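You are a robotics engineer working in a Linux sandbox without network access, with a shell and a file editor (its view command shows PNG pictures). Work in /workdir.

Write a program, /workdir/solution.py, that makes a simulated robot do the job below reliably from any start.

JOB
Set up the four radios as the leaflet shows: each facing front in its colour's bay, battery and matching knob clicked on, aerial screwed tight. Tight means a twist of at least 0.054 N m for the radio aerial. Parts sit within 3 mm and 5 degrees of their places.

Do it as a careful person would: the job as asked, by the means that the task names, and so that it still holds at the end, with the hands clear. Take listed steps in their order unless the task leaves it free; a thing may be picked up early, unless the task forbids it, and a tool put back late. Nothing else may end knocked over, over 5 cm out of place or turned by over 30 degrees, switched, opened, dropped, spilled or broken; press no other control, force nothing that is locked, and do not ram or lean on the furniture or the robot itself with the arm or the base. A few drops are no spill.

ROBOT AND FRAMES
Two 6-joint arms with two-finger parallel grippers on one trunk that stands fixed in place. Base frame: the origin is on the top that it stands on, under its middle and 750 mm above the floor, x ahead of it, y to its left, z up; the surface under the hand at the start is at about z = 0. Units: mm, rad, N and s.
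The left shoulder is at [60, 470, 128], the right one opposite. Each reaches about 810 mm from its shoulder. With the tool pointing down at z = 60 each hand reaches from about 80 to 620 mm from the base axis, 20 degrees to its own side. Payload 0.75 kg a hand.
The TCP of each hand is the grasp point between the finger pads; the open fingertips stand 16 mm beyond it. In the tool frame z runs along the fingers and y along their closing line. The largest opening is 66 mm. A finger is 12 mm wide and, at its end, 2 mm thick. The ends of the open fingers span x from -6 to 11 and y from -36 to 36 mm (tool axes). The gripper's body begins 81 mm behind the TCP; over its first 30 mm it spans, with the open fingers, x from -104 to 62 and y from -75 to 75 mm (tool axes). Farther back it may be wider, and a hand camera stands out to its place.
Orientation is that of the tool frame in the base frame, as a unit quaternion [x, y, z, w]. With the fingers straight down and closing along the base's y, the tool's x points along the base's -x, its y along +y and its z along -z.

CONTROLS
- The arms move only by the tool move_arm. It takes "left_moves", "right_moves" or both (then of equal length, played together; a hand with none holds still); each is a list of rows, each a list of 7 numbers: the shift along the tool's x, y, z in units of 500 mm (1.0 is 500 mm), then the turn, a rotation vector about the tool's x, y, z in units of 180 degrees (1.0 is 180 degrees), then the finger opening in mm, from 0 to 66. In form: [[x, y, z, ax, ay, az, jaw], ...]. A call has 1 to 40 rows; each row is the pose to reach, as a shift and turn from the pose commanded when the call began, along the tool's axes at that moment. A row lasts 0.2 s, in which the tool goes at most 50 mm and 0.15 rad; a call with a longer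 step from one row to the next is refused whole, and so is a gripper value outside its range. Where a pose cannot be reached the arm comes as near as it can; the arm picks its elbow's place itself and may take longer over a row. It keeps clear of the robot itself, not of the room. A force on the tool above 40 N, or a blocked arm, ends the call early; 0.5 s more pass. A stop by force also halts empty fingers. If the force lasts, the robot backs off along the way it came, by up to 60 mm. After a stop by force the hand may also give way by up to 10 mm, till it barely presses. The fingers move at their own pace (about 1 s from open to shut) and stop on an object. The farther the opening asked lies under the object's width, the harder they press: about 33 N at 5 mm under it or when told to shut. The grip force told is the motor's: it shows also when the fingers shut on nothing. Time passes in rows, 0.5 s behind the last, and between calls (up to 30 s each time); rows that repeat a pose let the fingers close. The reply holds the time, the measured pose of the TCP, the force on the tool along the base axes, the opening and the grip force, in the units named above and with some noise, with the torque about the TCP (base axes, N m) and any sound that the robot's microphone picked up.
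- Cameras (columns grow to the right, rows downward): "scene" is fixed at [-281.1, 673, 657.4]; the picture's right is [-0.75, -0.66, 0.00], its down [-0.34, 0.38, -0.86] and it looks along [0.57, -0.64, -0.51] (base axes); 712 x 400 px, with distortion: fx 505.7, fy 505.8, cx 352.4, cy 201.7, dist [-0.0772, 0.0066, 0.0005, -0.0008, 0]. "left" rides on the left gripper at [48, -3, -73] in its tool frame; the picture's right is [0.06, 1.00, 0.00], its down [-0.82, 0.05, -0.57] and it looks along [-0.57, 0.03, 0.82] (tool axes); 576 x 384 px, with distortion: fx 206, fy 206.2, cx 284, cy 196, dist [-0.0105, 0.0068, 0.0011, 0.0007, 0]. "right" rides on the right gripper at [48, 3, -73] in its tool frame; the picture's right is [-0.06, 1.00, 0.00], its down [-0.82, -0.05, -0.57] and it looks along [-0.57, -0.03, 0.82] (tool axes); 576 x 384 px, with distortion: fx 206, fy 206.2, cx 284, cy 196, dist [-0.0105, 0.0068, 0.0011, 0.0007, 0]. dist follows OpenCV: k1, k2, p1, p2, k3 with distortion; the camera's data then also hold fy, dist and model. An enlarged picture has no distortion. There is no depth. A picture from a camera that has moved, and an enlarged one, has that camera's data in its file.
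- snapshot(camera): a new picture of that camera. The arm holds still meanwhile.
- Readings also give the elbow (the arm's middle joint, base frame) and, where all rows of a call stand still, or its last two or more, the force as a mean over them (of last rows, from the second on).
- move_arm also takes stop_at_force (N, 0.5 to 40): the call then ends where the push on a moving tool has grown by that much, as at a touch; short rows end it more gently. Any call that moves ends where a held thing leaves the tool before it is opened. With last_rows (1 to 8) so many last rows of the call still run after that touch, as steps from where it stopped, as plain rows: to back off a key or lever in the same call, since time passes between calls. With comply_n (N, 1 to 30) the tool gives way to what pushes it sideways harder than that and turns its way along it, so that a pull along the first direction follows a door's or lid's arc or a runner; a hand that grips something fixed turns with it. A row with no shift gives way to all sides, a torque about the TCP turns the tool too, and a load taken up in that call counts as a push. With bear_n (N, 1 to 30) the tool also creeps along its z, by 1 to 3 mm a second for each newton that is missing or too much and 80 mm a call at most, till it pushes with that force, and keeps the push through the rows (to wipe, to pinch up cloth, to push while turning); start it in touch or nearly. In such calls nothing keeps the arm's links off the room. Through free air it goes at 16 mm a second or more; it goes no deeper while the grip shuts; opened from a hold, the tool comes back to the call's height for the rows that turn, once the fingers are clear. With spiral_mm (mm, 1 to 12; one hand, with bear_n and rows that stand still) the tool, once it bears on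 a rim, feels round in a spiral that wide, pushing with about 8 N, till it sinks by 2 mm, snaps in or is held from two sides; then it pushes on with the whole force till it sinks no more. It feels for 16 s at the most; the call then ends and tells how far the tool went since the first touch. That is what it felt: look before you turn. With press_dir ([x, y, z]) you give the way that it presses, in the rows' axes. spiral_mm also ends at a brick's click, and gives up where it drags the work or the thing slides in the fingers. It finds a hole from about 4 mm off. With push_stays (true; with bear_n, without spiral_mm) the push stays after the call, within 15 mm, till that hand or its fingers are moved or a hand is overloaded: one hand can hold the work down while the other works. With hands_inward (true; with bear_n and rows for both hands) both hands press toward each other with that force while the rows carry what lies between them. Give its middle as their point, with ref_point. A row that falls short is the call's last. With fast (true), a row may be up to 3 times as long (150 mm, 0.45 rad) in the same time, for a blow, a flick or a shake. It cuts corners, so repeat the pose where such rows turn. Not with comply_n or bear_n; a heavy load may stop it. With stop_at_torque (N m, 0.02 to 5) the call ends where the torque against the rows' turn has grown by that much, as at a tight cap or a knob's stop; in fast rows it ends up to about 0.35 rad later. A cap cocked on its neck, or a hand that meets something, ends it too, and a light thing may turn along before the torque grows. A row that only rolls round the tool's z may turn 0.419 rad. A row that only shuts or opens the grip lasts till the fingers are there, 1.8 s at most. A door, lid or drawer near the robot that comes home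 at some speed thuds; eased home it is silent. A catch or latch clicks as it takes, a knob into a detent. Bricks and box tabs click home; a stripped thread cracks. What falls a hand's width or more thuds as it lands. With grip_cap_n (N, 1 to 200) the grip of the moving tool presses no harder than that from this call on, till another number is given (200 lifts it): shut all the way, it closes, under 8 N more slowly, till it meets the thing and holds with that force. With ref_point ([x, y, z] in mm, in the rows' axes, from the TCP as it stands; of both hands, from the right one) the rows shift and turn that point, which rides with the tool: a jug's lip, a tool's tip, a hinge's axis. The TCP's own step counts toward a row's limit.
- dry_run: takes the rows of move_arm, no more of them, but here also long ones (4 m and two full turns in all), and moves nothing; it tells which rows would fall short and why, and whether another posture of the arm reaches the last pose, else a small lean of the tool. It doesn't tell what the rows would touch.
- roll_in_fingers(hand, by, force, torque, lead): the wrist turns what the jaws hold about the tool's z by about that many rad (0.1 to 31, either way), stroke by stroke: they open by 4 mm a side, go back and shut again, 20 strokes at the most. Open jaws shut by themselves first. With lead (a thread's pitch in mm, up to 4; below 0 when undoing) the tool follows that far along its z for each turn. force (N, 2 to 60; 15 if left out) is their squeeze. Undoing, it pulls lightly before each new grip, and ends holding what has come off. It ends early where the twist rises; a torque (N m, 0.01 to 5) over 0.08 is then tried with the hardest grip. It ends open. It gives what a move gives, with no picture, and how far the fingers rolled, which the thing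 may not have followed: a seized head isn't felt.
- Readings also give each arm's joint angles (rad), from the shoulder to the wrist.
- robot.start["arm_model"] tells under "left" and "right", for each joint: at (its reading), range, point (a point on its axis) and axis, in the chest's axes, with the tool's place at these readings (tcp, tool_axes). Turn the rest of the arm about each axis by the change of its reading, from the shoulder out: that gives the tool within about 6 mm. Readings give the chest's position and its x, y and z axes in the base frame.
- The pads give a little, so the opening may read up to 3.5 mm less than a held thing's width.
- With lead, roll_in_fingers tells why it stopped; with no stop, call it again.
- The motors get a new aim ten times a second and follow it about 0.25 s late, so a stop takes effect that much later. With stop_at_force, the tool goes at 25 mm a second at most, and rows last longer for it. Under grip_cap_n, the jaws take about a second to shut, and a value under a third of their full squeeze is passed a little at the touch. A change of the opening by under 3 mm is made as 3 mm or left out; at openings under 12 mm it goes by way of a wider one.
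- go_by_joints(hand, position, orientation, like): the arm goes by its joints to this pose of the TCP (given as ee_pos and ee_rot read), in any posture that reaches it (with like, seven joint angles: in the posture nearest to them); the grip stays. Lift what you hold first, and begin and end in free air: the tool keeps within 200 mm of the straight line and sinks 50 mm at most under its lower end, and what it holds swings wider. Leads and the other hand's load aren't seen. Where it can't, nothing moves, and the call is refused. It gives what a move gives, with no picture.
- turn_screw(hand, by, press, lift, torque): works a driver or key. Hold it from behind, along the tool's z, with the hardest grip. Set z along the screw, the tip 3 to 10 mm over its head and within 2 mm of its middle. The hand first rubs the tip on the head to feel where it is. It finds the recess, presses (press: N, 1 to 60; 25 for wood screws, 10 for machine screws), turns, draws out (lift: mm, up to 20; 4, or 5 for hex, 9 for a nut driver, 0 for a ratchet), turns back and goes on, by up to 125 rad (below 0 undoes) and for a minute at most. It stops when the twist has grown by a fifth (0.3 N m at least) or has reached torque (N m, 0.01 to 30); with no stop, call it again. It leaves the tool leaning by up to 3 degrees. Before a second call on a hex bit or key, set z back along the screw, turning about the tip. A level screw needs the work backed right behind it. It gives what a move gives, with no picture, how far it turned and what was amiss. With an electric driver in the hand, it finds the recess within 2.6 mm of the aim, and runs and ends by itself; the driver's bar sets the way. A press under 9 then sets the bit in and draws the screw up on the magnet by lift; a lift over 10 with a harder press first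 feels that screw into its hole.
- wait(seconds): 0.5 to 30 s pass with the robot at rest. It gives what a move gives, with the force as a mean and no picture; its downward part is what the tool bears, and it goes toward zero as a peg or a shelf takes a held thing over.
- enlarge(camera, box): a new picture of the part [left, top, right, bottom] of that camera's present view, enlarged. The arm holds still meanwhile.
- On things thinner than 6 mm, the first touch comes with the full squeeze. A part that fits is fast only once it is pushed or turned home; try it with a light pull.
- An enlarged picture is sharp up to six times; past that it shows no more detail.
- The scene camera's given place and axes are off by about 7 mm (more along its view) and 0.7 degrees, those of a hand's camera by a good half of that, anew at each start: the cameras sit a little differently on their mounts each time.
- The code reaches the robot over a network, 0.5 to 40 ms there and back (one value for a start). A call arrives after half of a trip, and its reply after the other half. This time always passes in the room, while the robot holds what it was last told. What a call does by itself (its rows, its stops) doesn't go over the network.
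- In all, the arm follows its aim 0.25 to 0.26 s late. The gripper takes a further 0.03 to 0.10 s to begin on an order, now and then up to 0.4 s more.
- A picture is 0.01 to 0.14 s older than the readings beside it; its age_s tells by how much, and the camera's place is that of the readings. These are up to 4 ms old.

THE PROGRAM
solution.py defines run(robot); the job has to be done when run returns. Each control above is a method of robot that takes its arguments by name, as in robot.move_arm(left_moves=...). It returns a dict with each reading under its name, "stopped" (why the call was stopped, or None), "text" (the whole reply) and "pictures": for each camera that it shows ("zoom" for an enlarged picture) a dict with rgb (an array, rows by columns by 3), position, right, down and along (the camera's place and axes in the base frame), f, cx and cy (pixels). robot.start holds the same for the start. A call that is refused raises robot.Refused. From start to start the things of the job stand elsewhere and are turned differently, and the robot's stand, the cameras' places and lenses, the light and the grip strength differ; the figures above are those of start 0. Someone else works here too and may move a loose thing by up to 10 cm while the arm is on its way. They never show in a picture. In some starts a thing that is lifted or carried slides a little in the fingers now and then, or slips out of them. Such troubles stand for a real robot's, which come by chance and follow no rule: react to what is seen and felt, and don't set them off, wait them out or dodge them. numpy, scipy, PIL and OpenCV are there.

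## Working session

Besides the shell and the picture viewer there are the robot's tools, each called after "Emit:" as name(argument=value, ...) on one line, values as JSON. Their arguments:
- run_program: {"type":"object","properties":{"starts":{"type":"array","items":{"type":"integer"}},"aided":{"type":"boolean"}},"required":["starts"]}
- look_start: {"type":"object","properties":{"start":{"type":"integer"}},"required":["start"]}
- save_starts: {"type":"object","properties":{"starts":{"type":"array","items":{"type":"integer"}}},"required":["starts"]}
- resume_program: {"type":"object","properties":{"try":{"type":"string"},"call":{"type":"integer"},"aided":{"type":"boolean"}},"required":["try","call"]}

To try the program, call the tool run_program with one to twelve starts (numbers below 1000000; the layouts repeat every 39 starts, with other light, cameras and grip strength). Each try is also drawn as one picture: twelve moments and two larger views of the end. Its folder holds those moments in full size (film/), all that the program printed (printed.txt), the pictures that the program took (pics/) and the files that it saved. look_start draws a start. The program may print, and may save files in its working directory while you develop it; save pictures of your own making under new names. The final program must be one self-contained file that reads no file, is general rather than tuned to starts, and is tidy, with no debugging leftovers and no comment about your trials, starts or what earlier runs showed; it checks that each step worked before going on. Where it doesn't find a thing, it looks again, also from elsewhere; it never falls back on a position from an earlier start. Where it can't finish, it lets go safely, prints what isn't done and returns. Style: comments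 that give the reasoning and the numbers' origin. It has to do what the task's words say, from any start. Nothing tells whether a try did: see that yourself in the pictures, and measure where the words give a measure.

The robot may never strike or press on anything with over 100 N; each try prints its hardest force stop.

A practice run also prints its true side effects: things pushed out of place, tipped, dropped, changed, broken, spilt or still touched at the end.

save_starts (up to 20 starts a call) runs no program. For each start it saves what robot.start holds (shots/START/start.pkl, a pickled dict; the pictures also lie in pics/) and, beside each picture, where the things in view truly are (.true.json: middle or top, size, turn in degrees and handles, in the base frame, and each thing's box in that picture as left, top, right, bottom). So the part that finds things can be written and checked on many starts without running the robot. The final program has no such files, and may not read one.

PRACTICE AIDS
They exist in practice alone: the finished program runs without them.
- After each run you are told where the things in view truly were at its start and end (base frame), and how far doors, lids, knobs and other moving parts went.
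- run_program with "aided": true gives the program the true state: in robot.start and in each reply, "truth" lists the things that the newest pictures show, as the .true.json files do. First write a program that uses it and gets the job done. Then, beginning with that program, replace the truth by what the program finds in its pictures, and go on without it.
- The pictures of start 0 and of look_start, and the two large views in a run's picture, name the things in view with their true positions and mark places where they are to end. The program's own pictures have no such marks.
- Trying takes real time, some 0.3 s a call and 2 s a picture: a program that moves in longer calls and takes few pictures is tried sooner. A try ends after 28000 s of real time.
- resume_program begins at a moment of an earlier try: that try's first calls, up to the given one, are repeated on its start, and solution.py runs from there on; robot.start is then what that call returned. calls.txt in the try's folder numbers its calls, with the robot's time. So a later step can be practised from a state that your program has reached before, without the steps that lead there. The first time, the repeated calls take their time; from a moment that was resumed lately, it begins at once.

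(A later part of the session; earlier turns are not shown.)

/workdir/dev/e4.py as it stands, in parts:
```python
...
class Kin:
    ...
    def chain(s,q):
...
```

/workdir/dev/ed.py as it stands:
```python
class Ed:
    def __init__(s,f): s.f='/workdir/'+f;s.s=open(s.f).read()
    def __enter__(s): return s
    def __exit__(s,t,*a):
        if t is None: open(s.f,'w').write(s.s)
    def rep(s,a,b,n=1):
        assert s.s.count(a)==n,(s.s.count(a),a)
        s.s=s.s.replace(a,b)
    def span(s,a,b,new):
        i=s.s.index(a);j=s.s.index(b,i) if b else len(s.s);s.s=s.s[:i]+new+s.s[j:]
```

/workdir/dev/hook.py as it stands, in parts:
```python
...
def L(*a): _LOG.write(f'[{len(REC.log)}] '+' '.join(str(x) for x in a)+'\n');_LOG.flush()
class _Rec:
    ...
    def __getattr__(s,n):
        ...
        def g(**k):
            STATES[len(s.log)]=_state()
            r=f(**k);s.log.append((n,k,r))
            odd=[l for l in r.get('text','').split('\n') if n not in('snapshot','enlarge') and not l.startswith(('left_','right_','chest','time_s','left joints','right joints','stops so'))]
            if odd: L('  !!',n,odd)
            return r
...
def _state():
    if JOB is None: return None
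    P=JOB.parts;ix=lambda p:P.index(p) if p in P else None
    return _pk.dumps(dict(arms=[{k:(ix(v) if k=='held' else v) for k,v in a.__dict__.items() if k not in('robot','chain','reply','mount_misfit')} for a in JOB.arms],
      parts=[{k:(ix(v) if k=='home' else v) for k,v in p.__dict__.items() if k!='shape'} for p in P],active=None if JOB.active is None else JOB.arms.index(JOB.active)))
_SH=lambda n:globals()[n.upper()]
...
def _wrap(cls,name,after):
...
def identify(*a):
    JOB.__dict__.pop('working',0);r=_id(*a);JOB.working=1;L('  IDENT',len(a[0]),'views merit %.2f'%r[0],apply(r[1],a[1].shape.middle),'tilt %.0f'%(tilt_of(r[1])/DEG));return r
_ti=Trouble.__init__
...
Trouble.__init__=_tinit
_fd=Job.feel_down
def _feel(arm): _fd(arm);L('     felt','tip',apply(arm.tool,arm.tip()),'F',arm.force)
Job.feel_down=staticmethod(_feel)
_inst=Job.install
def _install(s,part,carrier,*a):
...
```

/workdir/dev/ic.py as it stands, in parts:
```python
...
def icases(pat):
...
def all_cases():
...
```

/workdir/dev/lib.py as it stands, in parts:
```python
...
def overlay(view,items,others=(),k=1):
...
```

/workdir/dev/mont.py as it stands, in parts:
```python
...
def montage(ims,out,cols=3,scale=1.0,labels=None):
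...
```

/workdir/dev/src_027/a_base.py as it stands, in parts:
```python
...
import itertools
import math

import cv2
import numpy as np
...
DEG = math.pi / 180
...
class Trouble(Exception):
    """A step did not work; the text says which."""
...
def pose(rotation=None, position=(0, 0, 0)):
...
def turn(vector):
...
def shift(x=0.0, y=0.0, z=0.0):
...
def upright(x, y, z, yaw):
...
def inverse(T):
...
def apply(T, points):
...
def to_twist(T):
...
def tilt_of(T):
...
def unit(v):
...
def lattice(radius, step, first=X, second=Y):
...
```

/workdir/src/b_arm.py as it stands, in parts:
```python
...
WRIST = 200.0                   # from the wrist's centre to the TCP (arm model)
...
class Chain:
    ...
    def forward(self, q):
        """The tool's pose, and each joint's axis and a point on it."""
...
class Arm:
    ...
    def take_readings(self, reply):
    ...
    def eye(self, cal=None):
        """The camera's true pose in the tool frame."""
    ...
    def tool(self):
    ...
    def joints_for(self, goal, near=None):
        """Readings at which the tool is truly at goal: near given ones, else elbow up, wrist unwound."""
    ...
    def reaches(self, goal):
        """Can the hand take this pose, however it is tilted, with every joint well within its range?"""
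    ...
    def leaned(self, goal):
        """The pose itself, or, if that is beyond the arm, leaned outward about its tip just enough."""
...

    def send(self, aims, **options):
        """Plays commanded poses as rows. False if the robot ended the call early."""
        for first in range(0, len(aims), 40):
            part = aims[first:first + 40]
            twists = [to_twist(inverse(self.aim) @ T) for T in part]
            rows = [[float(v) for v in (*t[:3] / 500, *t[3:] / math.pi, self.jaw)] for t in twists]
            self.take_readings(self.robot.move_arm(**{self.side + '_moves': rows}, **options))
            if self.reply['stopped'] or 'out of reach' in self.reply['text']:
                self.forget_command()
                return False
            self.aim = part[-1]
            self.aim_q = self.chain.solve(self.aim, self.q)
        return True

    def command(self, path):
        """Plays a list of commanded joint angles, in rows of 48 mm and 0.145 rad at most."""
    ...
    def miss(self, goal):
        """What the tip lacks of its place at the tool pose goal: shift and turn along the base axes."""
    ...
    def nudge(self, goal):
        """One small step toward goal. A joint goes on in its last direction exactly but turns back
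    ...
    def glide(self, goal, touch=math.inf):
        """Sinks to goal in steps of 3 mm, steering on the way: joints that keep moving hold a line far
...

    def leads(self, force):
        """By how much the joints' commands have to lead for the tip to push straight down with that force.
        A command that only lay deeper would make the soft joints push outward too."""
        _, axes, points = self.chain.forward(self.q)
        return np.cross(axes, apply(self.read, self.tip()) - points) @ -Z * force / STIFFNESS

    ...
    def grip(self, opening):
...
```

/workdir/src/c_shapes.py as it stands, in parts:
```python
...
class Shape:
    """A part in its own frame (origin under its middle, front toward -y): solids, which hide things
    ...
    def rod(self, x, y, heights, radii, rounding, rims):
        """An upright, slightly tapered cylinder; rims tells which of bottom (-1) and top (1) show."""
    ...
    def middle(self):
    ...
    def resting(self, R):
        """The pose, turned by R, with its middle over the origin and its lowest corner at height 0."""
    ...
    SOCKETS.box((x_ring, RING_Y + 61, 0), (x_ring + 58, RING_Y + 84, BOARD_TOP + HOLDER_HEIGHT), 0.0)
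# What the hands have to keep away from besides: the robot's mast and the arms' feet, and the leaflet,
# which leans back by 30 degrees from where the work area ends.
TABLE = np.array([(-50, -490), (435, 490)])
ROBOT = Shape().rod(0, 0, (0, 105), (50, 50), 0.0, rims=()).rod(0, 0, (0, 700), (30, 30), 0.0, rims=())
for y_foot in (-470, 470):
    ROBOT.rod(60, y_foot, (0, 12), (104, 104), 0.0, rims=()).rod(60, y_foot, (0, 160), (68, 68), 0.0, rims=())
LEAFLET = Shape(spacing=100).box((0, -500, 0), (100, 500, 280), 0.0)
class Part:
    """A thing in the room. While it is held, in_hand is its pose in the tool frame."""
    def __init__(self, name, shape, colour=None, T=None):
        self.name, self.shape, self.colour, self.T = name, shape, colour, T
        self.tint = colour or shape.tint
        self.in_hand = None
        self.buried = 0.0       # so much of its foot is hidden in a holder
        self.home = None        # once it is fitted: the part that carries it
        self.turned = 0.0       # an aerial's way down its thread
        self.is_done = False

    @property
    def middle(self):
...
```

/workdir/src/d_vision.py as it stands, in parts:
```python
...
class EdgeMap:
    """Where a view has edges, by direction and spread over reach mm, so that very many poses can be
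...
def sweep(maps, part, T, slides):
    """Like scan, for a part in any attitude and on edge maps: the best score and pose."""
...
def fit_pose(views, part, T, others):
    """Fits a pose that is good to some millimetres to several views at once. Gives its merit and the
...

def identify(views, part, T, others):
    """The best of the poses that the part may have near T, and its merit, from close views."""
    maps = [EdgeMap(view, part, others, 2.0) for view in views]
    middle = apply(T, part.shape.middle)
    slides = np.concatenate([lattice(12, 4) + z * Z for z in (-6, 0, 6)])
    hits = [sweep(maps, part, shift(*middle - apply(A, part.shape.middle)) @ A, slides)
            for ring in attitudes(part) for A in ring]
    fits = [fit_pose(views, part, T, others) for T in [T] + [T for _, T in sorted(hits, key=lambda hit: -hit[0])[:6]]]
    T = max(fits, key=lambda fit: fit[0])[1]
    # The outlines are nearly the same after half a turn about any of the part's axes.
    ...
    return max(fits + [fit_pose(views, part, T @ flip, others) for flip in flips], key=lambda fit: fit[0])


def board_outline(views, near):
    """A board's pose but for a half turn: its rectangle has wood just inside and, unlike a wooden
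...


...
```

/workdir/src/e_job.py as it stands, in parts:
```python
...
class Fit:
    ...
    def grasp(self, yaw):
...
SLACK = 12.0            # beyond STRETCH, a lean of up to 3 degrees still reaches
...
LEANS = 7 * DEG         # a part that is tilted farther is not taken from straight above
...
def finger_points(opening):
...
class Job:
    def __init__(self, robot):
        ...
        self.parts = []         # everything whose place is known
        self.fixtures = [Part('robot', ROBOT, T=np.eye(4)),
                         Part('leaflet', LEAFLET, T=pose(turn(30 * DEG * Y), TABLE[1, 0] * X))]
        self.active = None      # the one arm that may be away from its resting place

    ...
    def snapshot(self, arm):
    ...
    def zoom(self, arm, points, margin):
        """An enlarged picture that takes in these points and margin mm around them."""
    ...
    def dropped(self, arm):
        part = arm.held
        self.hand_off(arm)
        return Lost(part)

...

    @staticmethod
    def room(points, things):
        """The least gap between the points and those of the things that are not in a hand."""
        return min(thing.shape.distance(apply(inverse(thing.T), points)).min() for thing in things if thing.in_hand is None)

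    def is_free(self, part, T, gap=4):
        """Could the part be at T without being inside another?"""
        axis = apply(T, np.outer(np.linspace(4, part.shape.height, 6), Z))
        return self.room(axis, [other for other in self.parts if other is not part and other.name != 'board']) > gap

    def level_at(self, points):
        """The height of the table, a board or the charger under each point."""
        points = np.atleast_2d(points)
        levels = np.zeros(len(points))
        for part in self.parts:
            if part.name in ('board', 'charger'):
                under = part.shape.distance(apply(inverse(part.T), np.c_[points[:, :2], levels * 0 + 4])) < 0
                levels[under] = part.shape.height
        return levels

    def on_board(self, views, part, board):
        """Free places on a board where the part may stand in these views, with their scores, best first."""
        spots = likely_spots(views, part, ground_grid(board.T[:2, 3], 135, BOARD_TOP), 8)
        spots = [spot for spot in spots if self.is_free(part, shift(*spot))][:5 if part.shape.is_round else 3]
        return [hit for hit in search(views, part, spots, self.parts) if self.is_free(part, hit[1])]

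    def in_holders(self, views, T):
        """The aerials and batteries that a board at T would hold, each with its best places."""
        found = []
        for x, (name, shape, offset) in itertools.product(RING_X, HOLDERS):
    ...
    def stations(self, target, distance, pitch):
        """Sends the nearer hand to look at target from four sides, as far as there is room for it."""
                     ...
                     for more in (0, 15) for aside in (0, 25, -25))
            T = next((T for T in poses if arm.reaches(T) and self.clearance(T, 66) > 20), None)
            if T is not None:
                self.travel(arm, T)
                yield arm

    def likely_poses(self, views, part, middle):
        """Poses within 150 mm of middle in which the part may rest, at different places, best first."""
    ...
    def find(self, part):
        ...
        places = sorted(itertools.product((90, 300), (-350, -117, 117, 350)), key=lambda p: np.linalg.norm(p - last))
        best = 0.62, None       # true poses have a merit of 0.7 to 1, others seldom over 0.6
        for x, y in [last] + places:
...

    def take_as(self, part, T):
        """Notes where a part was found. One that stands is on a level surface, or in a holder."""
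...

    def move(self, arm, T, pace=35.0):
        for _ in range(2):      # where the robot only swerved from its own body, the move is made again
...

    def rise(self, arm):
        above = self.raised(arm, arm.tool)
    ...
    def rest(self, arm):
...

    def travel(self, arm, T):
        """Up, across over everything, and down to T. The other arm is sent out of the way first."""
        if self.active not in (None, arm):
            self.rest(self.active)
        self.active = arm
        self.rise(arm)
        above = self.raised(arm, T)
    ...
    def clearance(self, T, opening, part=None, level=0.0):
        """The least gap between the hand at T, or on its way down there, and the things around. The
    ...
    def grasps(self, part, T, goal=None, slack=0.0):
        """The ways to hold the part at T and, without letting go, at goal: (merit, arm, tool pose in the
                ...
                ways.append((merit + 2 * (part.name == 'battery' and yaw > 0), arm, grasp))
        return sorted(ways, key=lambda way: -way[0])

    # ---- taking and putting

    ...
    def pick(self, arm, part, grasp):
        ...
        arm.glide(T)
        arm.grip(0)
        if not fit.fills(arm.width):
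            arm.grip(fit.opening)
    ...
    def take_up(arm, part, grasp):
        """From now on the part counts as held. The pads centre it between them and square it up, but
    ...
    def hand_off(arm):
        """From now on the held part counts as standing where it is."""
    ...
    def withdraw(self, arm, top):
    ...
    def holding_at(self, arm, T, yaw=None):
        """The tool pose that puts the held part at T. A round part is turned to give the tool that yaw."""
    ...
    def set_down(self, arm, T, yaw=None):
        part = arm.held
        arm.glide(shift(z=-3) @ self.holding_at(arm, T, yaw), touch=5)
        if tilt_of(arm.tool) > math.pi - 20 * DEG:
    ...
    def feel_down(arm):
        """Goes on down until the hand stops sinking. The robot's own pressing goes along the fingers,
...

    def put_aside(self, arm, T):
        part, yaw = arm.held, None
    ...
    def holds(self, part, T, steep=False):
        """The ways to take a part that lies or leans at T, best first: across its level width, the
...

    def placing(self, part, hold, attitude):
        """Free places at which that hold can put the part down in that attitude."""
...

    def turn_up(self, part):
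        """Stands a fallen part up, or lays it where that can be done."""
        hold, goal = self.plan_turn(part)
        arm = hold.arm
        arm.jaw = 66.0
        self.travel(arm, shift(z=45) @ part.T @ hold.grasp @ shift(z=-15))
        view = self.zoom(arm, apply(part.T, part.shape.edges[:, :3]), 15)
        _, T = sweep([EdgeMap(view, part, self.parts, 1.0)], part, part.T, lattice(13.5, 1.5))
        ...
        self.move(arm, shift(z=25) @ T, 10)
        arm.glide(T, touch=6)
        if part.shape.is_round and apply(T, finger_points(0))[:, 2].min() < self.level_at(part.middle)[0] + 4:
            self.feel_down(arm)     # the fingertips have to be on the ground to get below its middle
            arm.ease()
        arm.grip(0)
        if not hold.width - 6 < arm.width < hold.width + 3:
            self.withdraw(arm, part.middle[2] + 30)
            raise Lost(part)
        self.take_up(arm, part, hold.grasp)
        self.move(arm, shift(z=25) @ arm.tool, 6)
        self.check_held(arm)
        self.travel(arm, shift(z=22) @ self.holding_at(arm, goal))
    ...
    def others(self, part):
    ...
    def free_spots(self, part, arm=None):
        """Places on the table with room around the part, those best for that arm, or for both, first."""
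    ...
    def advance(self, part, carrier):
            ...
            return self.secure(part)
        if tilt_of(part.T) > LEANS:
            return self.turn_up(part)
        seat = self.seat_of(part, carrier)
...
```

```bash
cd /workdir/dev; cat > it.py <<'E'
from ic import *
import time
def possible(job,part,T):
    low=apply(T,np.concatenate(part.shape.hulls))[:,2].min()
    return low>-5 and job.is_free(part,T,-3)
def all_round(part,step=18):
    for tip in range(0,120,step):
        for bearing in np.linspace(0,360,max(1,round(360*math.sin(tip*DEG)/step)),endpoint=False):
            for spin in range(0,{'radio':360,'battery':180}.get(part.name,1),step):
                yield turn(Z*bearing*DEG)@turn(X*tip*DEG)@turn(Z*(spin-bearing)*DEG)
def about(T,point,rot): return T@shift(*point)@pose(turn(rot))@shift(*-point)
def identify2(views,part,middle,level,others,ok):
    size=8 if not part.shape.is_round else 4 if part.name=='knob' else 5
    coarse,fine=([EdgeMap(v,part,others,r) for v in views] for r in (0.6*size,2.0))
    slides=np.concatenate([lattice(3*size,size)+z*Z for z in np.arange(max(0,level-9) if level<20 else 0,level+17,size)])
    hits=sorted((sweep(coarse,part,shift(*middle[:2])@part.shape.resting(R),slides) for R in all_round(part)),key=lambda h:-h[0])
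    hits=[h for h in hits[:200] if ok(h[1])]
    starts=[]
    for s,T in hits:
        if len(starts)<NS and all(np.abs(apply(T-o,np.concatenate(part.shape.hulls))).max()>2.2*size for o in starts): starts.append(T)
    cube=np.concatenate([lattice(3,3)+z*Z for z in(-3,0,3)]);fits=[]
    for T in starts:
        for a in (8,8,4):
            s,T=max((sweep(fine,part,about(T,part.shape.middle,a*DEG*ax),cube) for ax in (0*X,X,-X,Y,-Y,Z,-Z)),key=lambda h:h[0])
        fits.append((s,T))
    fits=[fit_pose(views,part,T,others) for s,T in sorted(fits,key=lambda h:-h[0])[:NF]]
    fits=[f for f in fits if ok(f[1])]
    if not fits: return 0,np.eye(4),0
    T=max(fits,key=lambda f:f[0])[1]
    fits+=[fit_pose(views,part,about(T,part.shape.middle,math.pi*ax),others) for ax in (X,Y,Z)]
    m,T=max((f for f in fits if ok(f[1])),key=lambda f:f[0])
    return m,T,sweep(fine,part,T,np.zeros((1,3)))[0]
NS,NF=12,5
if __name__=='__main__':
  for k,(name,job,part,V,mid,t,m0) in enumerate(all_cases()):
    if k%2!=int(sys.argv[1]) or (len(sys.argv)>2 and not any(w in name+str(part) for w in sys.argv[2:])): continue
    t0=time.time();m,T,s=identify2(V,part,mid,job.level_at(mid)[0],job.parts,lambda T:possible(job,part,T))
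    d=apply(T,part.shape.middle)-(t['centre'] if t else mid)
    print('T' if t else 'F',name,part.name,len(V),'old %.2f new %.2f sweep %.2f'%(m0,m,s),'d',d.round(),'tilt %.0f'%(tilt_of(T)/DEG),t and t['tilt'],'%.0fs'%(time.time()-t0),flush=True)
E
export OMP_NUM_THREADS=1 OPENBLAS_NUM_THREADS=1; (timeout 570 python it.py 0 > /tmp/o0 2>&1 &  timeout 570 python it.py 1 > /tmp/o1 2>&1; wait); cat /tmp/o0 /tmp/o1 | sort -k3,3 -k1,1 -k2,2
```

```text
F 031_start3.1267 aerial 4 old 0.30 new 0.32 sweep 0.23 d [-2.  6.  3.] tilt 114 None 3s
F 031_start3.1467 aerial 4 old 0.41 new 0.32 sweep 0.25 d [ 1.  0. 10.] tilt 87 None 3s
F 031_start3.1477 aerial 2 old 0.91 new 0.91 sweep 0.66 d [ 0. -2. -0.] tilt 90 None 2s
F 031_start9.1414 aerial 3 old 0.41 new 0.92 sweep 0.71 d [-15. -36.   5.] tilt 89 None 2s
F 031_start9.1492 aerial 4 old 0.49 new 0.45 sweep 0.08 d [-5. -9.  9.] tilt 88 None 4s
F 031_start9.1509 aerial 4 old 0.35 new 0.52 sweep 0.09 d [ -2.  18. -13.] tilt 90 None 3s
F 031_start9.1549 aerial 4 old 0.48 new 0.49 sweep 0.22 d [ -3.   8. -12.] tilt 92 None 3s
F 031_start9.1566 aerial 4 old 0.39 new 0.39 sweep 0.27 d [ 8. 11. -2.] tilt 87 None 3s
F 031_start9.1583 aerial 4 old 0.47 new 0.47 sweep 0.14 d [ -3.  -7. -11.] tilt 88 None 3s
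F 031_start9.1609 aerial 4 old 0.35 new 0.34 sweep 0.10 d [ 3. -8. -7.] tilt 89 None 3s
F 031_start9.1626 aerial 4 old 0.73 new 0.19 sweep 0.05 d [-17.  11.  23.] tilt 110 None 2s
F 031_start9.1640 aerial 4 old 0.56 new 0.00 sweep 0.00 d [-300.  215.  -44.] tilt 0 None 3s
F 031_start9.1665 aerial 4 old 0.46 new 0.47 sweep 0.12 d [ -3.  16. -13.] tilt 90 None 3s
F 031_start9.1746 aerial 4 old 0.35 new 0.30 sweep 0.11 d [ 6. -9. 50.] tilt 170 None 2s
T 031_start3.1062 aerial 4 old 0.95 new 0.94 sweep 0.86 d [6. 0. 2.] tilt 110 109 3s
T 031_start3.1237 aerial 4 old 0.48 new 0.54 sweep 0.63 d [2. 5. 7.] tilt 106 107 4s
T 031_start3.1251 aerial 4 old 0.37 new 0.45 sweep 0.60 d [2. 8. 7.] tilt 105 107 3s
T 031_start3.1293 aerial 4 old 0.94 new 0.68 sweep 0.66 d [2. 1. 6.] tilt 105 107 3s
T 031_start3.883 aerial 4 old 0.95 new 0.95 sweep 0.76 d [6. 0. 3.] tilt 90 90 4s
T 031_start9.1374 aerial 4 old 0.69 new 0.69 sweep 0.64 d [12.  1. -1.] tilt 90 90 3s
T 031_start9.1400 aerial 4 old 0.68 new 0.68 sweep 0.64 d [12.  1. -1.] tilt 89 90 3s
T 031_start9.1440 aerial 4 old 0.67 new 0.69 sweep 0.66 d [13.  1. -1.] tilt 89 90 3s
T 031_start9.1457 aerial 4 old 0.40 new 0.65 sweep 0.57 d [10. -0.  2.] tilt 88 90 3s
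T 031_start9.1763 aerial 4 old 0.97 new 0.97 sweep 0.77 d [11.  1.  0.] tilt 90 90 3s
T 2.0 aerial 3 old 0.00 new 1.00 sweep 0.80 d [-0.  3.  1.] tilt 90 90 2s
T 3.1 aerial 3 old 0.00 new 0.99 sweep 0.81 d [ 6. -0.  3.] tilt 91 90 2s
T 4.0 aerial 3 old 0.00 new 0.93 sweep 0.72 d [ 2. -1.  1.] tilt 90 90 2s
T 6.0 aerial 3 old 0.00 new 0.96 sweep 0.76 d [10. -2.  0.] tilt 90 90 2s
T 8.0 aerial 3 old 0.00 new 0.96 sweep 0.81 d [-5.  2.  1.] tilt 90 90 2s
T 9.0 aerial 3 old 0.00 new 0.99 sweep 0.80 d [ 7. -1.  0.] tilt 90 90 2s
F 031_start9.395 battery 4 old 0.56 new 0.52 sweep 0.48 d [-15.   5.  15.] tilt 94 None 8s
F 031_start9.404 battery 4 old 0.52 new 0.51 sweep 0.37 d [-18.   5.  -6.] tilt 80 None 8s
F 031_start9.629 battery 4 old 0.35 new 0.00 sweep 0.00 d [-178. -392.    7.] tilt 0 None 8s
F 031_start9.669 battery 4 old 0.42 new 0.00 sweep 0.00 d [-270. -390.   12.] tilt 0 None 8s
F 031_start9.682 battery 4 old 0.60 new 0.50 sweep 0.38 d [ 0.  6. -8.] tilt 90 None 8s
F 031_start9.698 battery 2 old 0.56 new 0.52 sweep 0.45 d [ -9. -14.  10.] tilt 85 None 5s
F 031_start9.709 battery 3 old 0.60 new 0.43 sweep 0.49 d [-18.  16.  23.] tilt 90 None 6s
F 031_start9.714 battery 2 old 0.48 new 0.61 sweep 0.46 d [-11.   8. -32.] tilt 91 None 6s
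F 031_start9.736 battery 4 old 0.34 new 0.48 sweep 0.41 d [  9.   5. -11.] tilt 84 None 8s
F 031_start9.745 battery 4 old 0.24 new 0.39 sweep 0.27 d [11. 12.  7.] tilt 17 None 8s
F 031_start9.757 battery 4 old 0.23 new 0.12 sweep 0.23 d [-17. -15.   9.] tilt 132 None 8s
F 031_start9.814 battery 3 old 0.40 new 0.51 sweep 0.42 d [-26.  -4.  28.] tilt 20 None 6s
F 031_start9.838 battery 2 old 0.53 new 0.69 sweep 0.34 d [-17.   5.  16.] tilt 92 None 4s
F 031_start9.858 battery 3 old 0.62 new 0.44 sweep 0.35 d [-18.   2.  13.] tilt 74 None 6s
F 031_start9.899 battery 4 old 0.47 new 0.52 sweep 0.40 d [  3.   3. -10.] tilt 89 None 7s
T 031_start1.432 battery 3 old 0.95 new 0.95 sweep 0.84 d [4. 3. 2.] tilt 97 97 7s
T 031_start3.459 battery 4 old 0.74 new 0.73 sweep 0.78 d [ 2. -0.  4.] tilt 0 0 10s
T 031_start4.524 battery 4 old 1.00 new 1.00 sweep 0.87 d [ 4. -1.  1.] tilt 90 90 12s
T 031_start9.415 battery 3 old 0.96 new 0.96 sweep 0.82 d [ 5. -1.  2.] tilt 102 103 7s
T 031_start9.616 battery 4 old 0.51 new 0.93 sweep 0.78 d [11. -1.  2.] tilt 29 29 10s
T 031_start9.638 battery 4 old 0.40 new 0.90 sweep 0.77 d [11. -1.  2.] tilt 29 29 10s
T 031_start9.656 battery 4 old 0.39 new 0.90 sweep 0.78 d [11. -1.  1.] tilt 29 29 9s
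T 031_start9.808 battery 4 old 0.69 new 0.89 sweep 0.81 d [ 9. 63.  3.] tilt 28 14 9s
T 031_start9.823 battery 4 old 0.43 new 0.88 sweep 0.78 d [10. -1.  1.] tilt 28 29 9s
T 031_start9.847 battery 4 old 0.50 new 0.79 sweep 0.76 d [10. -2.  1.] tilt 14 14 9s
T 031_start9.877 battery 4 old 0.70 new 0.77 sweep 0.74 d [10. -2.  1.] tilt 14 14 9s
T 031_start9.886 battery 4 old 0.68 new 0.92 sweep 0.79 d [10. -1.  1.] tilt 29 29 8s
T 1.4 battery 3 old 0.00 new 0.80 sweep 0.80 d [ 1.  0. -2.] tilt 92 90 6s
T 2.3 battery 3 old 0.00 new 0.79 sweep 0.81 d [-4.  4.  1.] tilt 40 40 7s
T 3.4 battery 3 old 0.00 new 0.90 sweep 0.82 d [ 2. -4.  1.] tilt 91 90 6s
T 4.2 battery 3 old 0.00 new 0.73 sweep 0.72 d [ 4. -1.  3.] tilt 102 102 7s
T 4.3 battery 3 old 0.00 new 0.88 sweep 0.82 d [ 3. -0.  1.] tilt 82 82 6s
T 8.4 battery 3 old 0.00 new 0.81 sweep 0.69 d [-8.  2.  2.] tilt 1 0 7s
T 9.3 battery 3 old 0.00 new 0.88 sweep 0.83 d [ 9. -1. -0.] tilt 91 90 6s
F 031_start4.1002 knob 4 old 0.65 new 0.49 sweep 0.09 d [ 4.  0. -1.] tilt 10 None 4s
F 031_start4.957 knob 4 old 0.35 new 0.29 sweep 0.40 d [-2. -3. -6.] tilt 70 None 4s
F 031_start4.966 knob 4 old 0.35 new 0.43 sweep 0.36 d [-1.  1. -8.] tilt 80 None 4s
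F 031_start4.984 knob 4 old 0.39 new 0.33 sweep 0.30 d [-3. -1. -5.] tilt 76 None 4s
F 031_start4.993 knob 4 old 0.38 new 0.41 sweep 0.36 d [ 1.  3. -9.] tilt 76 None 4s
T 031_start3.624 knob 4 old 0.83 new 0.83 sweep 0.88 d [6. 1. 5.] tilt 86 87 3s
T 031_start3.684 knob 4 old 0.95 new 0.95 sweep 0.88 d [5. 0. 2.] tilt 1 0 3s
T 031_start3.760 knob 4 old 0.97 new 0.97 sweep 0.88 d [ 2. -1.  3.] tilt 0 0 3s
T 031_start4.1061 knob 3 old 1.06 new 1.07 sweep 0.86 d [ 2. -1.  1.] tilt 87 88 3s
T 031_start4.678 knob 4 old 1.06 new 1.05 sweep 0.88 d [ 2. -0.  4.] tilt 87 87 4s
T 031_start4.738 knob 4 old 0.94 new 0.95 sweep 0.89 d [ 2. -0. -0.] tilt 1 0 4s
T 031_start4.855 knob 4 old 0.96 new 0.96 sweep 0.88 d [ 4. -0.  0.] tilt 0 0 5s
T 031_start4.888 knob 4 old 0.96 new 0.96 sweep 0.88 d [ 4. -0.  1.] tilt 0 0 3s
T 031_start4.922 knob 4 old 0.95 new 0.96 sweep 0.88 d [ 4. -0.  0.] tilt 0 0 3s
T 031_start9.1004 knob 3 old 1.07 new 1.06 sweep 0.85 d [12. -1.  1.] tilt 90 90 3s
T 1.2 knob 3 old 0.00 new 0.92 sweep 0.85 d [2. 1. 1.] tilt 87 88 2s
T 1.3 knob 3 old 0.00 new 0.83 sweep 0.85 d [2. 1. 1.] tilt 88 88 2s
T 2.2 knob 3 old 0.00 new 0.81 sweep 0.84 d [-4.  1.  1.] tilt 87 90 2s
T 3.2 knob 3 old 0.00 new 0.83 sweep 0.85 d [ 6. -1.  3.] tilt 1 0 2s
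T 3.3 knob 3 old 0.00 new 1.07 sweep 0.85 d [ 3. -4.  3.] tilt 179 180 2s
T 4.1 knob 3 old 0.00 new 0.87 sweep 0.84 d [ 4. -1.  2.] tilt 90 90 2s
T 6.2 knob 3 old 0.00 new 0.96 sweep 0.65 d [10. -1.  1.] tilt 0 0 3s
T 6.3 knob 3 old 0.00 new 1.07 sweep 0.84 d [ 9. -1.  2.] tilt 180 180 2s
T 8.2 knob 3 old 0.00 new 0.75 sweep 0.67 d [-7.  1. -0.] tilt 91 90 3s
T 8.3 knob 3 old 0.00 new 0.84 sweep 0.86 d [-6.  2.  0.] tilt 0 0 2s
T 9.2 knob 3 old 0.00 new 0.86 sweep 0.85 d [ 8. -1.  2.] tilt 88 88 2s
T 031_start1.175 radio 3 old 0.30 new 0.92 sweep 0.61 d [2. 3. 2.] tilt 25 25 12s
T 031_start1.185 radio 4 old 0.32 new 0.84 sweep 0.68 d [2. 4. 2.] tilt 25 25 16s
T 031_start1.200 radio 4 old 0.24 new 0.84 sweep 0.73 d [2. 4. 2.] tilt 25 25 16s
T 031_start1.218 radio 4 old 0.35 new 0.83 sweep 0.70 d [2. 4. 2.] tilt 25 25 16s
T 031_start1.323 radio 4 old 0.88 new 0.88 sweep 0.59 d [2. 3. 1.] tilt 0 0 16s
T 031_start3.104 radio 4 old 0.87 new 0.87 sweep 0.64 d [ 5. -1.  3.] tilt 0 0 16s
T 031_start3.94 radio 3 old 0.30 new 0.83 sweep 0.63 d [ 6. -1.  3.] tilt 0 0 13s
T 031_start4.119 radio 2 old 0.91 new 0.91 sweep 0.68 d [ 3. -1. -0.] tilt 0 0 7s
T 031_start4.236 radio 3 old 0.91 new 0.91 sweep 0.67 d [ 4. -0.  0.] tilt 0 0 16s
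T 031_start9.140 radio 4 old 0.87 new 0.87 sweep 0.62 d [ 6. -3.  1.] tilt 0 0 19s
T 031_start9.288 radio 4 old 0.91 new 0.91 sweep 0.74 d [11. -2. -0.] tilt 0 0 17s
T 1.6 radio 3 old 0.00 new 0.87 sweep 0.81 d [ 4.  3. -0.] tilt 91 90 11s
T 2.5 radio 3 old 0.00 new 0.85 sweep 0.81 d [-1.  4.  0.] tilt 90 89 11s
T 3.6 radio 3 old 0.00 new 0.80 sweep 0.63 d [ 5. -1.  2.] tilt 0 0 10s
T 4.4 radio 3 old 0.00 new 0.93 sweep 0.77 d [ 4. -0.  1.] tilt 90 90 11s
T 6.6 radio 3 old 0.00 new 0.88 sweep 0.81 d [ 8. -2.  1.] tilt 90 90 11s
T 8.6 radio 3 old 0.00 new 0.94 sweep 0.74 d [-5.  1.  1.] tilt 94 94 11s
T 9.5 radio 3 old 0.00 new 0.85 sweep 0.79 d [ 7. -0.  1.] tilt 90 90 11s
```

```bash
cd /workdir/dev; cat > it2.py <<'E'
import it
from it import *
ims=[]
for name,job,part,V,mid,t,m0 in icases('031_start3'):
    if name[-4:] in('1237','1293'):
        m,T,s=identify2(V,part,mid,job.level_at(mid)[0],job.parts,lambda T:possible(job,part,T))
        print(m,T[:3,2],apply(T,part.shape.middle))
        ims+=[overlay(v,[(part,T)],job.parts)[:,96:480] for v in V]
        for k in range(3):
            m,T=fit_pose(V,part,T,job.parts);print(' again',m,T[:3,2],apply(T,part.shape.middle))
montage(ims,'pics/a.png',scale=0.9)
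E
python it2.py
```

```text
0.5394736842105263 [-0.08 -0.96 -0.28] [222.98 373.26  28.57]
 again 0.5368421052631579 [-0.08 -0.96 -0.27] [222.97 373.24  28.62]
 again 0.5394736842105263 [-0.08 -0.96 -0.28] [222.98 373.28  28.52]
 again 0.5368421052631579 [-0.08 -0.96 -0.28] [222.98 373.27  28.52]
0.6763157894736842 [-0.08 -0.96 -0.27] [222.76 369.3   28.01]
 again 0.5868421052631579 [-0.08 -0.96 -0.26] [222.97 373.4   29.09]
 again 0.5815789473684211 [-0.07 -0.96 -0.26] [223.   373.47  28.92]
 again 0.5868421052631579 [-0.07 -0.96 -0.26] [223.01 373.46  28.94]
```

View /workdir/pics/a.png

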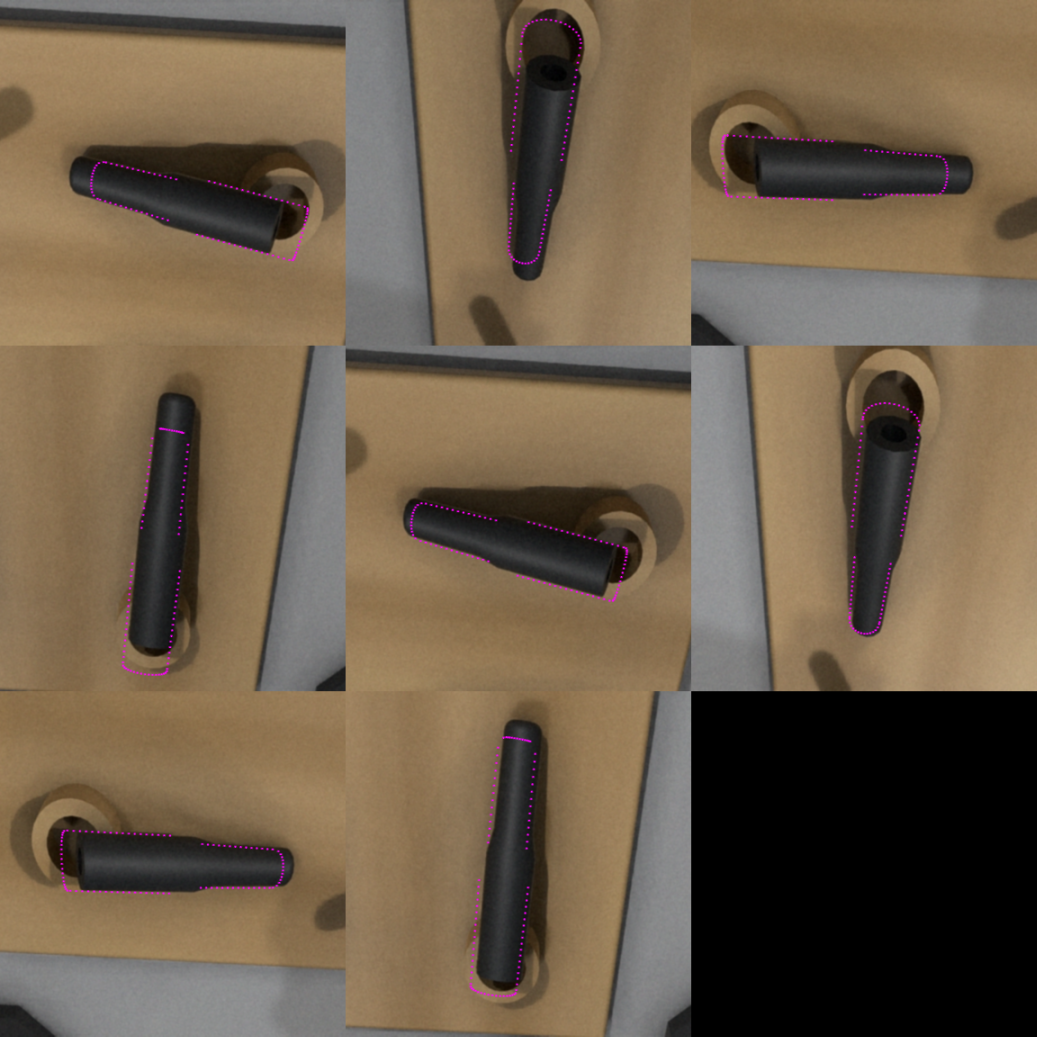

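```bash
cd /workdir/dev; cat > e40.py <<'E'
from ed import Ed
with Ed('src/a_base.py') as e:
    e.rep("import math\n","import math\nimport re\n")
with Ed('src/d_vision.py') as e:
    e.span("def identify(views, part, T, others):","def board_outline(views, near):",'''def all_round(part, step=18):
    """Rotations step degrees apart, from upright to past level. The rest follow by half a turn."""
    for tip in range(0, 120, step):
        for bearing in np.linspace(0, 360, max(1, round(360 * math.sin(tip * DEG) / step)), endpoint=False):
            for spin in range(0, {'radio': 360, 'battery': 180}.get(part.name, 1), step):
                yield turn(Z * bearing * DEG) @ turn(X * tip * DEG) @ turn(Z * (spin - bearing) * DEG)


def identify(views, part, place, level, others, possible):
    """The best possible pose of the part near that place, on or a little over that level, and its merit.
    A fallen part may lean on anything, so every attitude is tried, from coarse to fine."""
    shape, step = part.shape, {'knob': 4, 'aerial': 5}.get(part.name, 8)
    coarse, fine = ([EdgeMap(view, part, others, reach) for view in views] for reach in (0.6 * step, 2.0))
    corners = np.concatenate(shape.hulls)

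    def turned(T, vector):
        return T @ shift(*shape.middle) @ pose(turn(vector)) @ shift(*-shape.middle)

    def ranked(hits):
        return sorted((hit for hit in hits if possible(hit[1])), key=lambda hit: -hit[0])

    slides = np.concatenate([lattice(3 * step, step) + z * Z for z in range(0, int(level) + 17, step)])
    starts = []
    for _, T in ranked(sweep(coarse, part, shift(*place[:2]) @ shape.resting(R), slides) for R in all_round(part)):
        if len(starts) < 12 and all(np.abs(apply(T - other, corners)).max() > 2.2 * step for other in starts):
            starts.append(T)
    slides, hits = np.concatenate([lattice(3, 3) + z * Z for z in (-3, 0, 3)]), []
    for T in starts:
        for angle in (8 * DEG, 8 * DEG, 4 * DEG):
            score, T = max((sweep(fine, part, turned(T, angle * axis), slides) for axis in (0 * X, X, -X, Y, -Y, Z, -Z)),
                           key=lambda hit: hit[0])
        hits.append((score, T))
    fits = ranked(fit_pose(views, part, T, others) for _, T in ranked(hits)[:5])
    if not fits:
        return 0.0, None
    # The outlines are nearly the same after a slide along the part, or half a turn about any of its axes.
    fits = ranked(fits + [fit_pose(views, part, fits[0][1] @ shift(z=z), others) for z in (-7, 7)])
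    fits = ranked(fits + [fit_pose(views, part, turned(fits[0][1], math.pi * axis), others) for axis in (X, Y, Z)])
    merit, T = fits[0]
    return (merit + sweep(fine, part, T, np.zeros((1, 3)))[0]) / 2, T


''')
with Ed('src/c_shapes.py') as e:
    e.rep("""# What the hands have to keep away from besides: the robot's mast and the arms' feet, and the leaflet,
# which leans back by 30 degrees from where the work area ends.""","""# What the hands have to keep away from besides: the feet of the arms and of the mast, the mast, which
# leans back by 19 degrees, and the leaflet, which leans away by 30 from where the work area ends.""")
    e.rep("ROBOT = Shape().rod(0, 0, (0, 105), (50, 50), 0.0, rims=()).rod(0, 0, (0, 700), (30, 30), 0.0, rims=())",
          "MAST = Shape(spacing=100).rod(0, 0, (0, 600), (25, 25), 0.0, rims=())\nFEET = Shape().rod(0, 0, (0, 105), (50, 50), 0.0, rims=())")
    e.rep("    ROBOT.rod(60, y_foot","    FEET.rod(60, y_foot")
    e.rep("        self.turned = 0.0       # an aerial's way down its thread\n","        self.turned = 0.0       # an aerial's way down its thread\n        self.tried = []         # arms and tool attitudes with which it could not be taken where it lies\n")
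with Ed('src/b_arm.py') as e:
    e.span("    def send(self, aims, **options):","            if self.reply['stopped'] or 'out of",'''    def rows(self, aims, jaw):
        twists = [to_twist(inverse(self.aim) @ T) for T in aims]
        return {self.side + '_moves': [[float(v) for v in (*t[:3] / 500, *t[3:] / math.pi, jaw)] for t in twists]}

    def may_go(self, goal, opening):
        """Asks the robot whether it would let the hand come down to goal and stray 6 mm from there."""
        ends = [self.joints_for(shift(*d) @ goal) for d in (70 * Z, 35 * Z, 6 * X, 6 * Y, -6 * X, -6 * Y, -4 * Z)]
        way = list(np.linspace(self.q, ends[0], 7)[1:-1])
        text = self.robot.dry_run(**self.rows([self.chain.forward(q)[0] for q in way + ends], opening))['text']
        return all(int(row) <= len(way) for row in re.findall(r'\\d+', text.split('(')[0]))

    def send(self, aims, **options):
        """Plays commanded poses as rows. False if the robot ended the call early."""
        for first in range(0, len(aims), 40):
            part = aims[first:first + 40]
            self.take_readings(self.robot.move_arm(**self.rows(part, self.jaw), **options))
''')
    e.rep('''    def leads(self, force):''','''    def land(self, goal):
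        """Sinks to goal, or up to 10 mm beyond, until the hand stands still and bears on something. The
        last step is taken back, so that little push is left when the fingers open or shut."""
        free = self.force[2]
        for above in np.arange(-self.miss(goal)[2] - 2.5, -10, -2.5):
            height, aim = self.tool[2, 3], self.aim_q
            self.nudge(self.leaned(shift(z=above) @ goal))
            # Friction alone can look like a light touch, so one counts only near the goal.
            if height - self.tool[2, 3] < 1.0 and self.force[2] - free > (2.5 if above < 4 else 7):
                self.command([aim])
                break

    def leads(self, force):''')
with Ed('src/e_job.py') as e:
    e.rep("""[Part('robot', ROBOT, T=np.eye(4)),
""","""[Part('feet', FEET, T=np.eye(4)), Part('mast', MAST, T=pose(turn(-19 * DEG * Y), 100 * Z)),
""")
    e.rep("""            T = next((T for T in poses if arm.reaches(T) and self.clearance(T, 66) > 20), None)
            if T is not None:
                self.travel(arm, T)
                yield arm
""","""            for T in poses:
                if arm.reaches(T) and self.clearance(T, 66) > 20 and self.is_allowed(arm, T, 66):
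                    self.travel(arm, T)
                    yield arm
                    break
""")
    e.span("        best = 0.62, None       # true poses","    def take_as(self, part, T):",'''
        def possible(T):
            return apply(T, np.concatenate(part.shape.hulls))[:, 2].min() > -5 and self.is_free(part, T, -3)

        for x, y in [last] + places:
            views = [self.snapshot(arm) for arm in self.stations(np.array([max(x, 90), y, 30]), 310, 0)]
            poses = [T for T in self.likely_poses(views, part, (x, y)) if self.is_free(part, T, -6)] if views else []
            for T in poses[:3]:
                middle = apply(T, part.shape.middle)
                close = [self.zoom(arm, [middle], 30 + part.shape.height / 3) for arm in self.stations(middle, 240, -15)]
                if close:
                    merit, T = identify(close, part, middle, self.level_at(middle)[0], self.parts, possible)
                    if merit > 0.6:     # the part itself gets 0.65 or more, other things 0.55 at most
                        return self.take_as(part, T)
        raise Trouble(f'the {part} was not found')

''')
    e.span("    def move(self, arm, T, pace=35.0):","    def rise(self, arm):",'''    @staticmethod
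    def from_body(arm, point):
        """The level way to a point from the mast or the arm's own foot, whichever is nearer."""
        return min((point * (1, 1, 0), (point - arm.chain.shoulder) * (1, 1, 0)), key=np.linalg.norm)

    def is_allowed(self, arm, T, opening):
        """The robot stops a hand that nears its body; within 230 mm of that it is asked beforehand."""
        if min(np.linalg.norm(self.from_body(arm, apply(T, -back * Z))) for back in (0, WRIST)) > 230:
            return True
        self.use(arm)
        return arm.may_go(T, opening)

    def move(self, arm, T, pace=35.0):
        for attempt in range(3):
            if attempt:
                # The robot has kept the hand off its body, and from there only lets it move away.
                away = unit(self.from_body(arm, apply(arm.tool, -90 * Z)))
                arm.move(shift(*15 * attempt * away + 8 * Z) @ arm.tool, 10)
            if arm.move(T, pace):
                return
            if arm.held is not None and 'left the tool' in arm.reply['text']:
                raise self.dropped(arm)
            if arm.reply['stopped']:
                break
            if np.linalg.norm(arm.miss(arm.leaned(T))[:3]) < 12:
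                return
        raise Trouble(f'the {arm.side} arm was stopped on its way')

''')
    e.rep('''    def travel(self, arm, T):
        """Up, across over everything, and down to T. The other arm is sent out of the way first."""
        if self.active not in (None, arm):
            self.rest(self.active)
        self.active = arm
''','''    def use(self, arm):
        """Sends the other arm out of this one's way."""
        if self.active not in (None, arm):
            self.rest(self.active)
        self.active = arm

    def travel(self, arm, T):
        """Up, across over everything, and down to T."""
        self.use(arm)
''')
    e.rep("""        return sorted(ways, key=lambda way: -way[0])

    # ---- taking""","""        ways.sort(key=lambda way: -way[0])
        while T is part.T and ways and not self.is_allowed(ways[0][1], T @ ways[0][2], fit.opening):
            ways.pop(0)
        return ways

    # ---- taking""")
    e.span("        arm.glide(shift(z=-3) @ self.holding_at(arm, T, yaw), touch=5)","        self.hand_off(arm)\n        self.withdraw(arm, part.T[2, 3] + part.shape.height)","        arm.land(self.holding_at(arm, T, yaw))\n")
    e.span("    @staticmethod\n    def feel_down(arm):","    def put_aside(self, arm, T):","")
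    e.span("    def placing(self, part, hold, attitude):","    def turn_up(self, part):",'''    def usable(self, part, T, gap, steep=False):
        """Those holds of different attitudes that leave that gap, are allowed and were not tried before."""
        known = list(part.tried)
        for hold in self.holds(part, T, steep):
            R = (T @ hold.grasp)[:3, :3]
            if hold.gap > gap and not any(arm is hold.arm and np.abs(R - other).max() < 0.1 for arm, other in known):
                known.append((hold.arm, R))
                if self.is_allowed(hold.arm, T @ hold.grasp, hold.opening):
                    yield hold

    def placing(self, part, hold, attitude):
        """Free places at which that hold can put the part down in that attitude."""
        for (x, y), yaw in itertools.product(self.free_spots(part, hold.arm)[:30], range(0, 360, 30)):
            T = upright(x, y, 0, yaw * DEG) @ attitude
            if (hold.arm.reaches(T @ hold.grasp) and self.clearance(T @ hold.grasp, hold.opening, part) > 12
                    and self.room(apply(T, np.concatenate(part.shape.hulls)), self.others(part)) > 12
                    and self.is_allowed(hold.arm, T @ hold.grasp, hold.opening)):
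                yield T

    def plan_turn(self, part):
        """A hold and a goal for a fallen part. The hand can tilt by 40 degrees one way and 50 the other,
        just enough to stand it up; where it lies too cramped for that, it is first laid in the open."""
        for hold in itertools.islice(self.usable(part, part.T, 5, steep=True), 8):
            for T in self.placing(part, hold, np.eye(4)):
                return hold, T
        for hold in itertools.islice(self.usable(part, part.T, -3), 8):
            for side in (90, -90):
                flat = part.shape.resting(turn(hold.grasp[:3, 1] * side * DEG))
                for T in itertools.islice(self.placing(part, hold, flat), 24):
                    if any(self.usable(part, T, 9, steep=True)):
                        return hold, T
        raise Trouble(f'the {part} lies where it cannot be taken')

''')
    e.rep("""        arm = hold.arm
        arm.jaw = 66.0
""","""        arm = hold.arm
        part.tried.append((arm, (part.T @ hold.grasp)[:3, :3]))
        arm.jaw = 66.0
""")
    e.span("        arm.glide(T, touch=6)","        arm.grip(0)\n        if not hold.width",'''        if part.shape.is_round and apply(T, finger_points(0))[:, 2].min() < self.level_at(part.middle)[0] + 4:
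            arm.land(T)     # the fingertips have to be on the ground to get below its middle
        else:
            arm.glide(T, touch=6)
''')
    e.rep("""        self.take_up(arm, part, hold.grasp)
""","""        self.take_up(arm, part, hold.grasp)
        part.tried.clear()
""")
    e.rep("""        if tilt_of(part.T) > LEANS:
            return self.turn_up(part)""","""        if tilt_of(part.T) > LEANS or not self.grasps(part, part.T, slack=SLACK):
            return self.turn_up(part)""")
E
python e40.py; cd ..; grep -n "feel_down\|ROBOT" src/*.py dev/hook.py; python - <<'E'
import re
s=open('/workdir/dev/hook.py').read()
s=s.replace("""_fd=Job.feel_down
def _feel(arm): _fd(arm);L('     felt','tip',apply(arm.tool,arm.tip()),'F',arm.force)
Job.feel_down=staticmethod(_feel)
""","""_wrap(Arm,'land',lambda s,r,goal:L('     landed',s.miss(goal)[:3],s.miss(goal)[3:]/DEG,'F',s.force))
_wrap(Arm,'may_go',lambda s,r,goal,o:0 if r else L('     not allowed',goal[:3,3],goal[:3,2]*10))
""")
s=s.replace("L('  IDENT',len(a[0]),'views merit %.2f'%r[0],apply(r[1],a[1].shape.middle),'tilt %.0f'%(tilt_of(r[1])/DEG))","L('  IDENT',len(a[0]),'views merit %.2f'%r[0],*(() if r[1] is None else (apply(r[1],a[1].shape.middle),'tilt %.0f'%(tilt_of(r[1])/DEG))))")
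s=s.replace("if n not in('snapshot','enlarge') and","if n not in('snapshot','enlarge','dry_run') and")
s=s.replace("for k,v in p.__dict__.items() if k!='shape'}","for k,v in p.__dict__.items() if k not in('shape','tried')}")
open('/workdir/dev/hook.py','w').write(s)
E
cd dev; cat > it3.py <<'E'
from ic import *
for k,(name,job,part,V,mid,t,m0) in enumerate(all_cases()):
    if k%2!=int(sys.argv[1]) or part.name not in sys.argv[2]: continue
    m,T=identify(V,part,mid,job.level_at(mid)[0],job.parts,lambda T:apply(T,np.concatenate(part.shape.hulls))[:,2].min()>-5 and job.is_free(part,T,-3))
    if T is None: T=np.eye(4)
    print('T' if t else 'F',name,part.name,'%.2f'%m,(apply(T,part.shape.middle)-(t['centre'] if t else mid)).round(),'tilt %.0f'%(tilt_of(T)/DEG),t and t['tilt'],flush=True)
E
export OMP_NUM_THREADS=1 OPENBLAS_NUM_THREADS=1; (timeout 570 python it3.py 0 aerial,battery > /tmp/o0 2>&1 &  timeout 570 python it3.py 1 aerial,battery > /tmp/o1 2>&1; wait); cat /tmp/o0 /tmp/o1 | sort -k4,4n | awk '$4>0.45 && $4<0.8 || $4==""'
```

```text
dev/hook.py:77:_fd=Job.feel_down
dev/hook.py:79:Job.feel_down=staticmethod(_feel)
F 031_start9.709 battery 0.47 [-18.  16.  23.] tilt 92 None
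F 031_start9.736 battery 0.47 [16.  6. -9.] tilt 84 None
F 031_start9.395 battery 0.50 [-15.   5.  15.] tilt 94 None
F 031_start9.698 battery 0.51 [ -9. -13.  10.] tilt 84 None
F 031_start9.838 battery 0.52 [-17.   5.  16.] tilt 92 None
F 031_start9.714 battery 0.53 [-11.   8. -32.] tilt 91 None
T 031_start3.1251 aerial 0.55 [2. 7. 7.] tilt 105 107
T 031_start3.1237 aerial 0.58 [2. 5. 7.] tilt 106 107
T 031_start9.1457 aerial 0.61 [10. -0.  2.] tilt 88 90
T 031_start9.1400 aerial 0.66 [12.  1. -1.] tilt 89 90
T 031_start9.1440 aerial 0.66 [12.  1. -1.] tilt 89 90
T 031_start9.1374 aerial 0.67 [12.  1. -1.] tilt 90 90
T 4.2 battery 0.72 [ 4. -1.  3.] tilt 102 102
T 031_start3.459 battery 0.75 [ 2. -0.  4.] tilt 0 0
T 8.4 battery 0.75 [-8.  2.  2.] tilt 1 0
T 031_start9.877 battery 0.76 [10. -2.  1.] tilt 14 14
T 031_start9.847 battery 0.77 [10. -2.  1.] tilt 14 14
F 031_start3.1477 aerial 0.79 [ 0. -2. -0.] tilt 90 None
```

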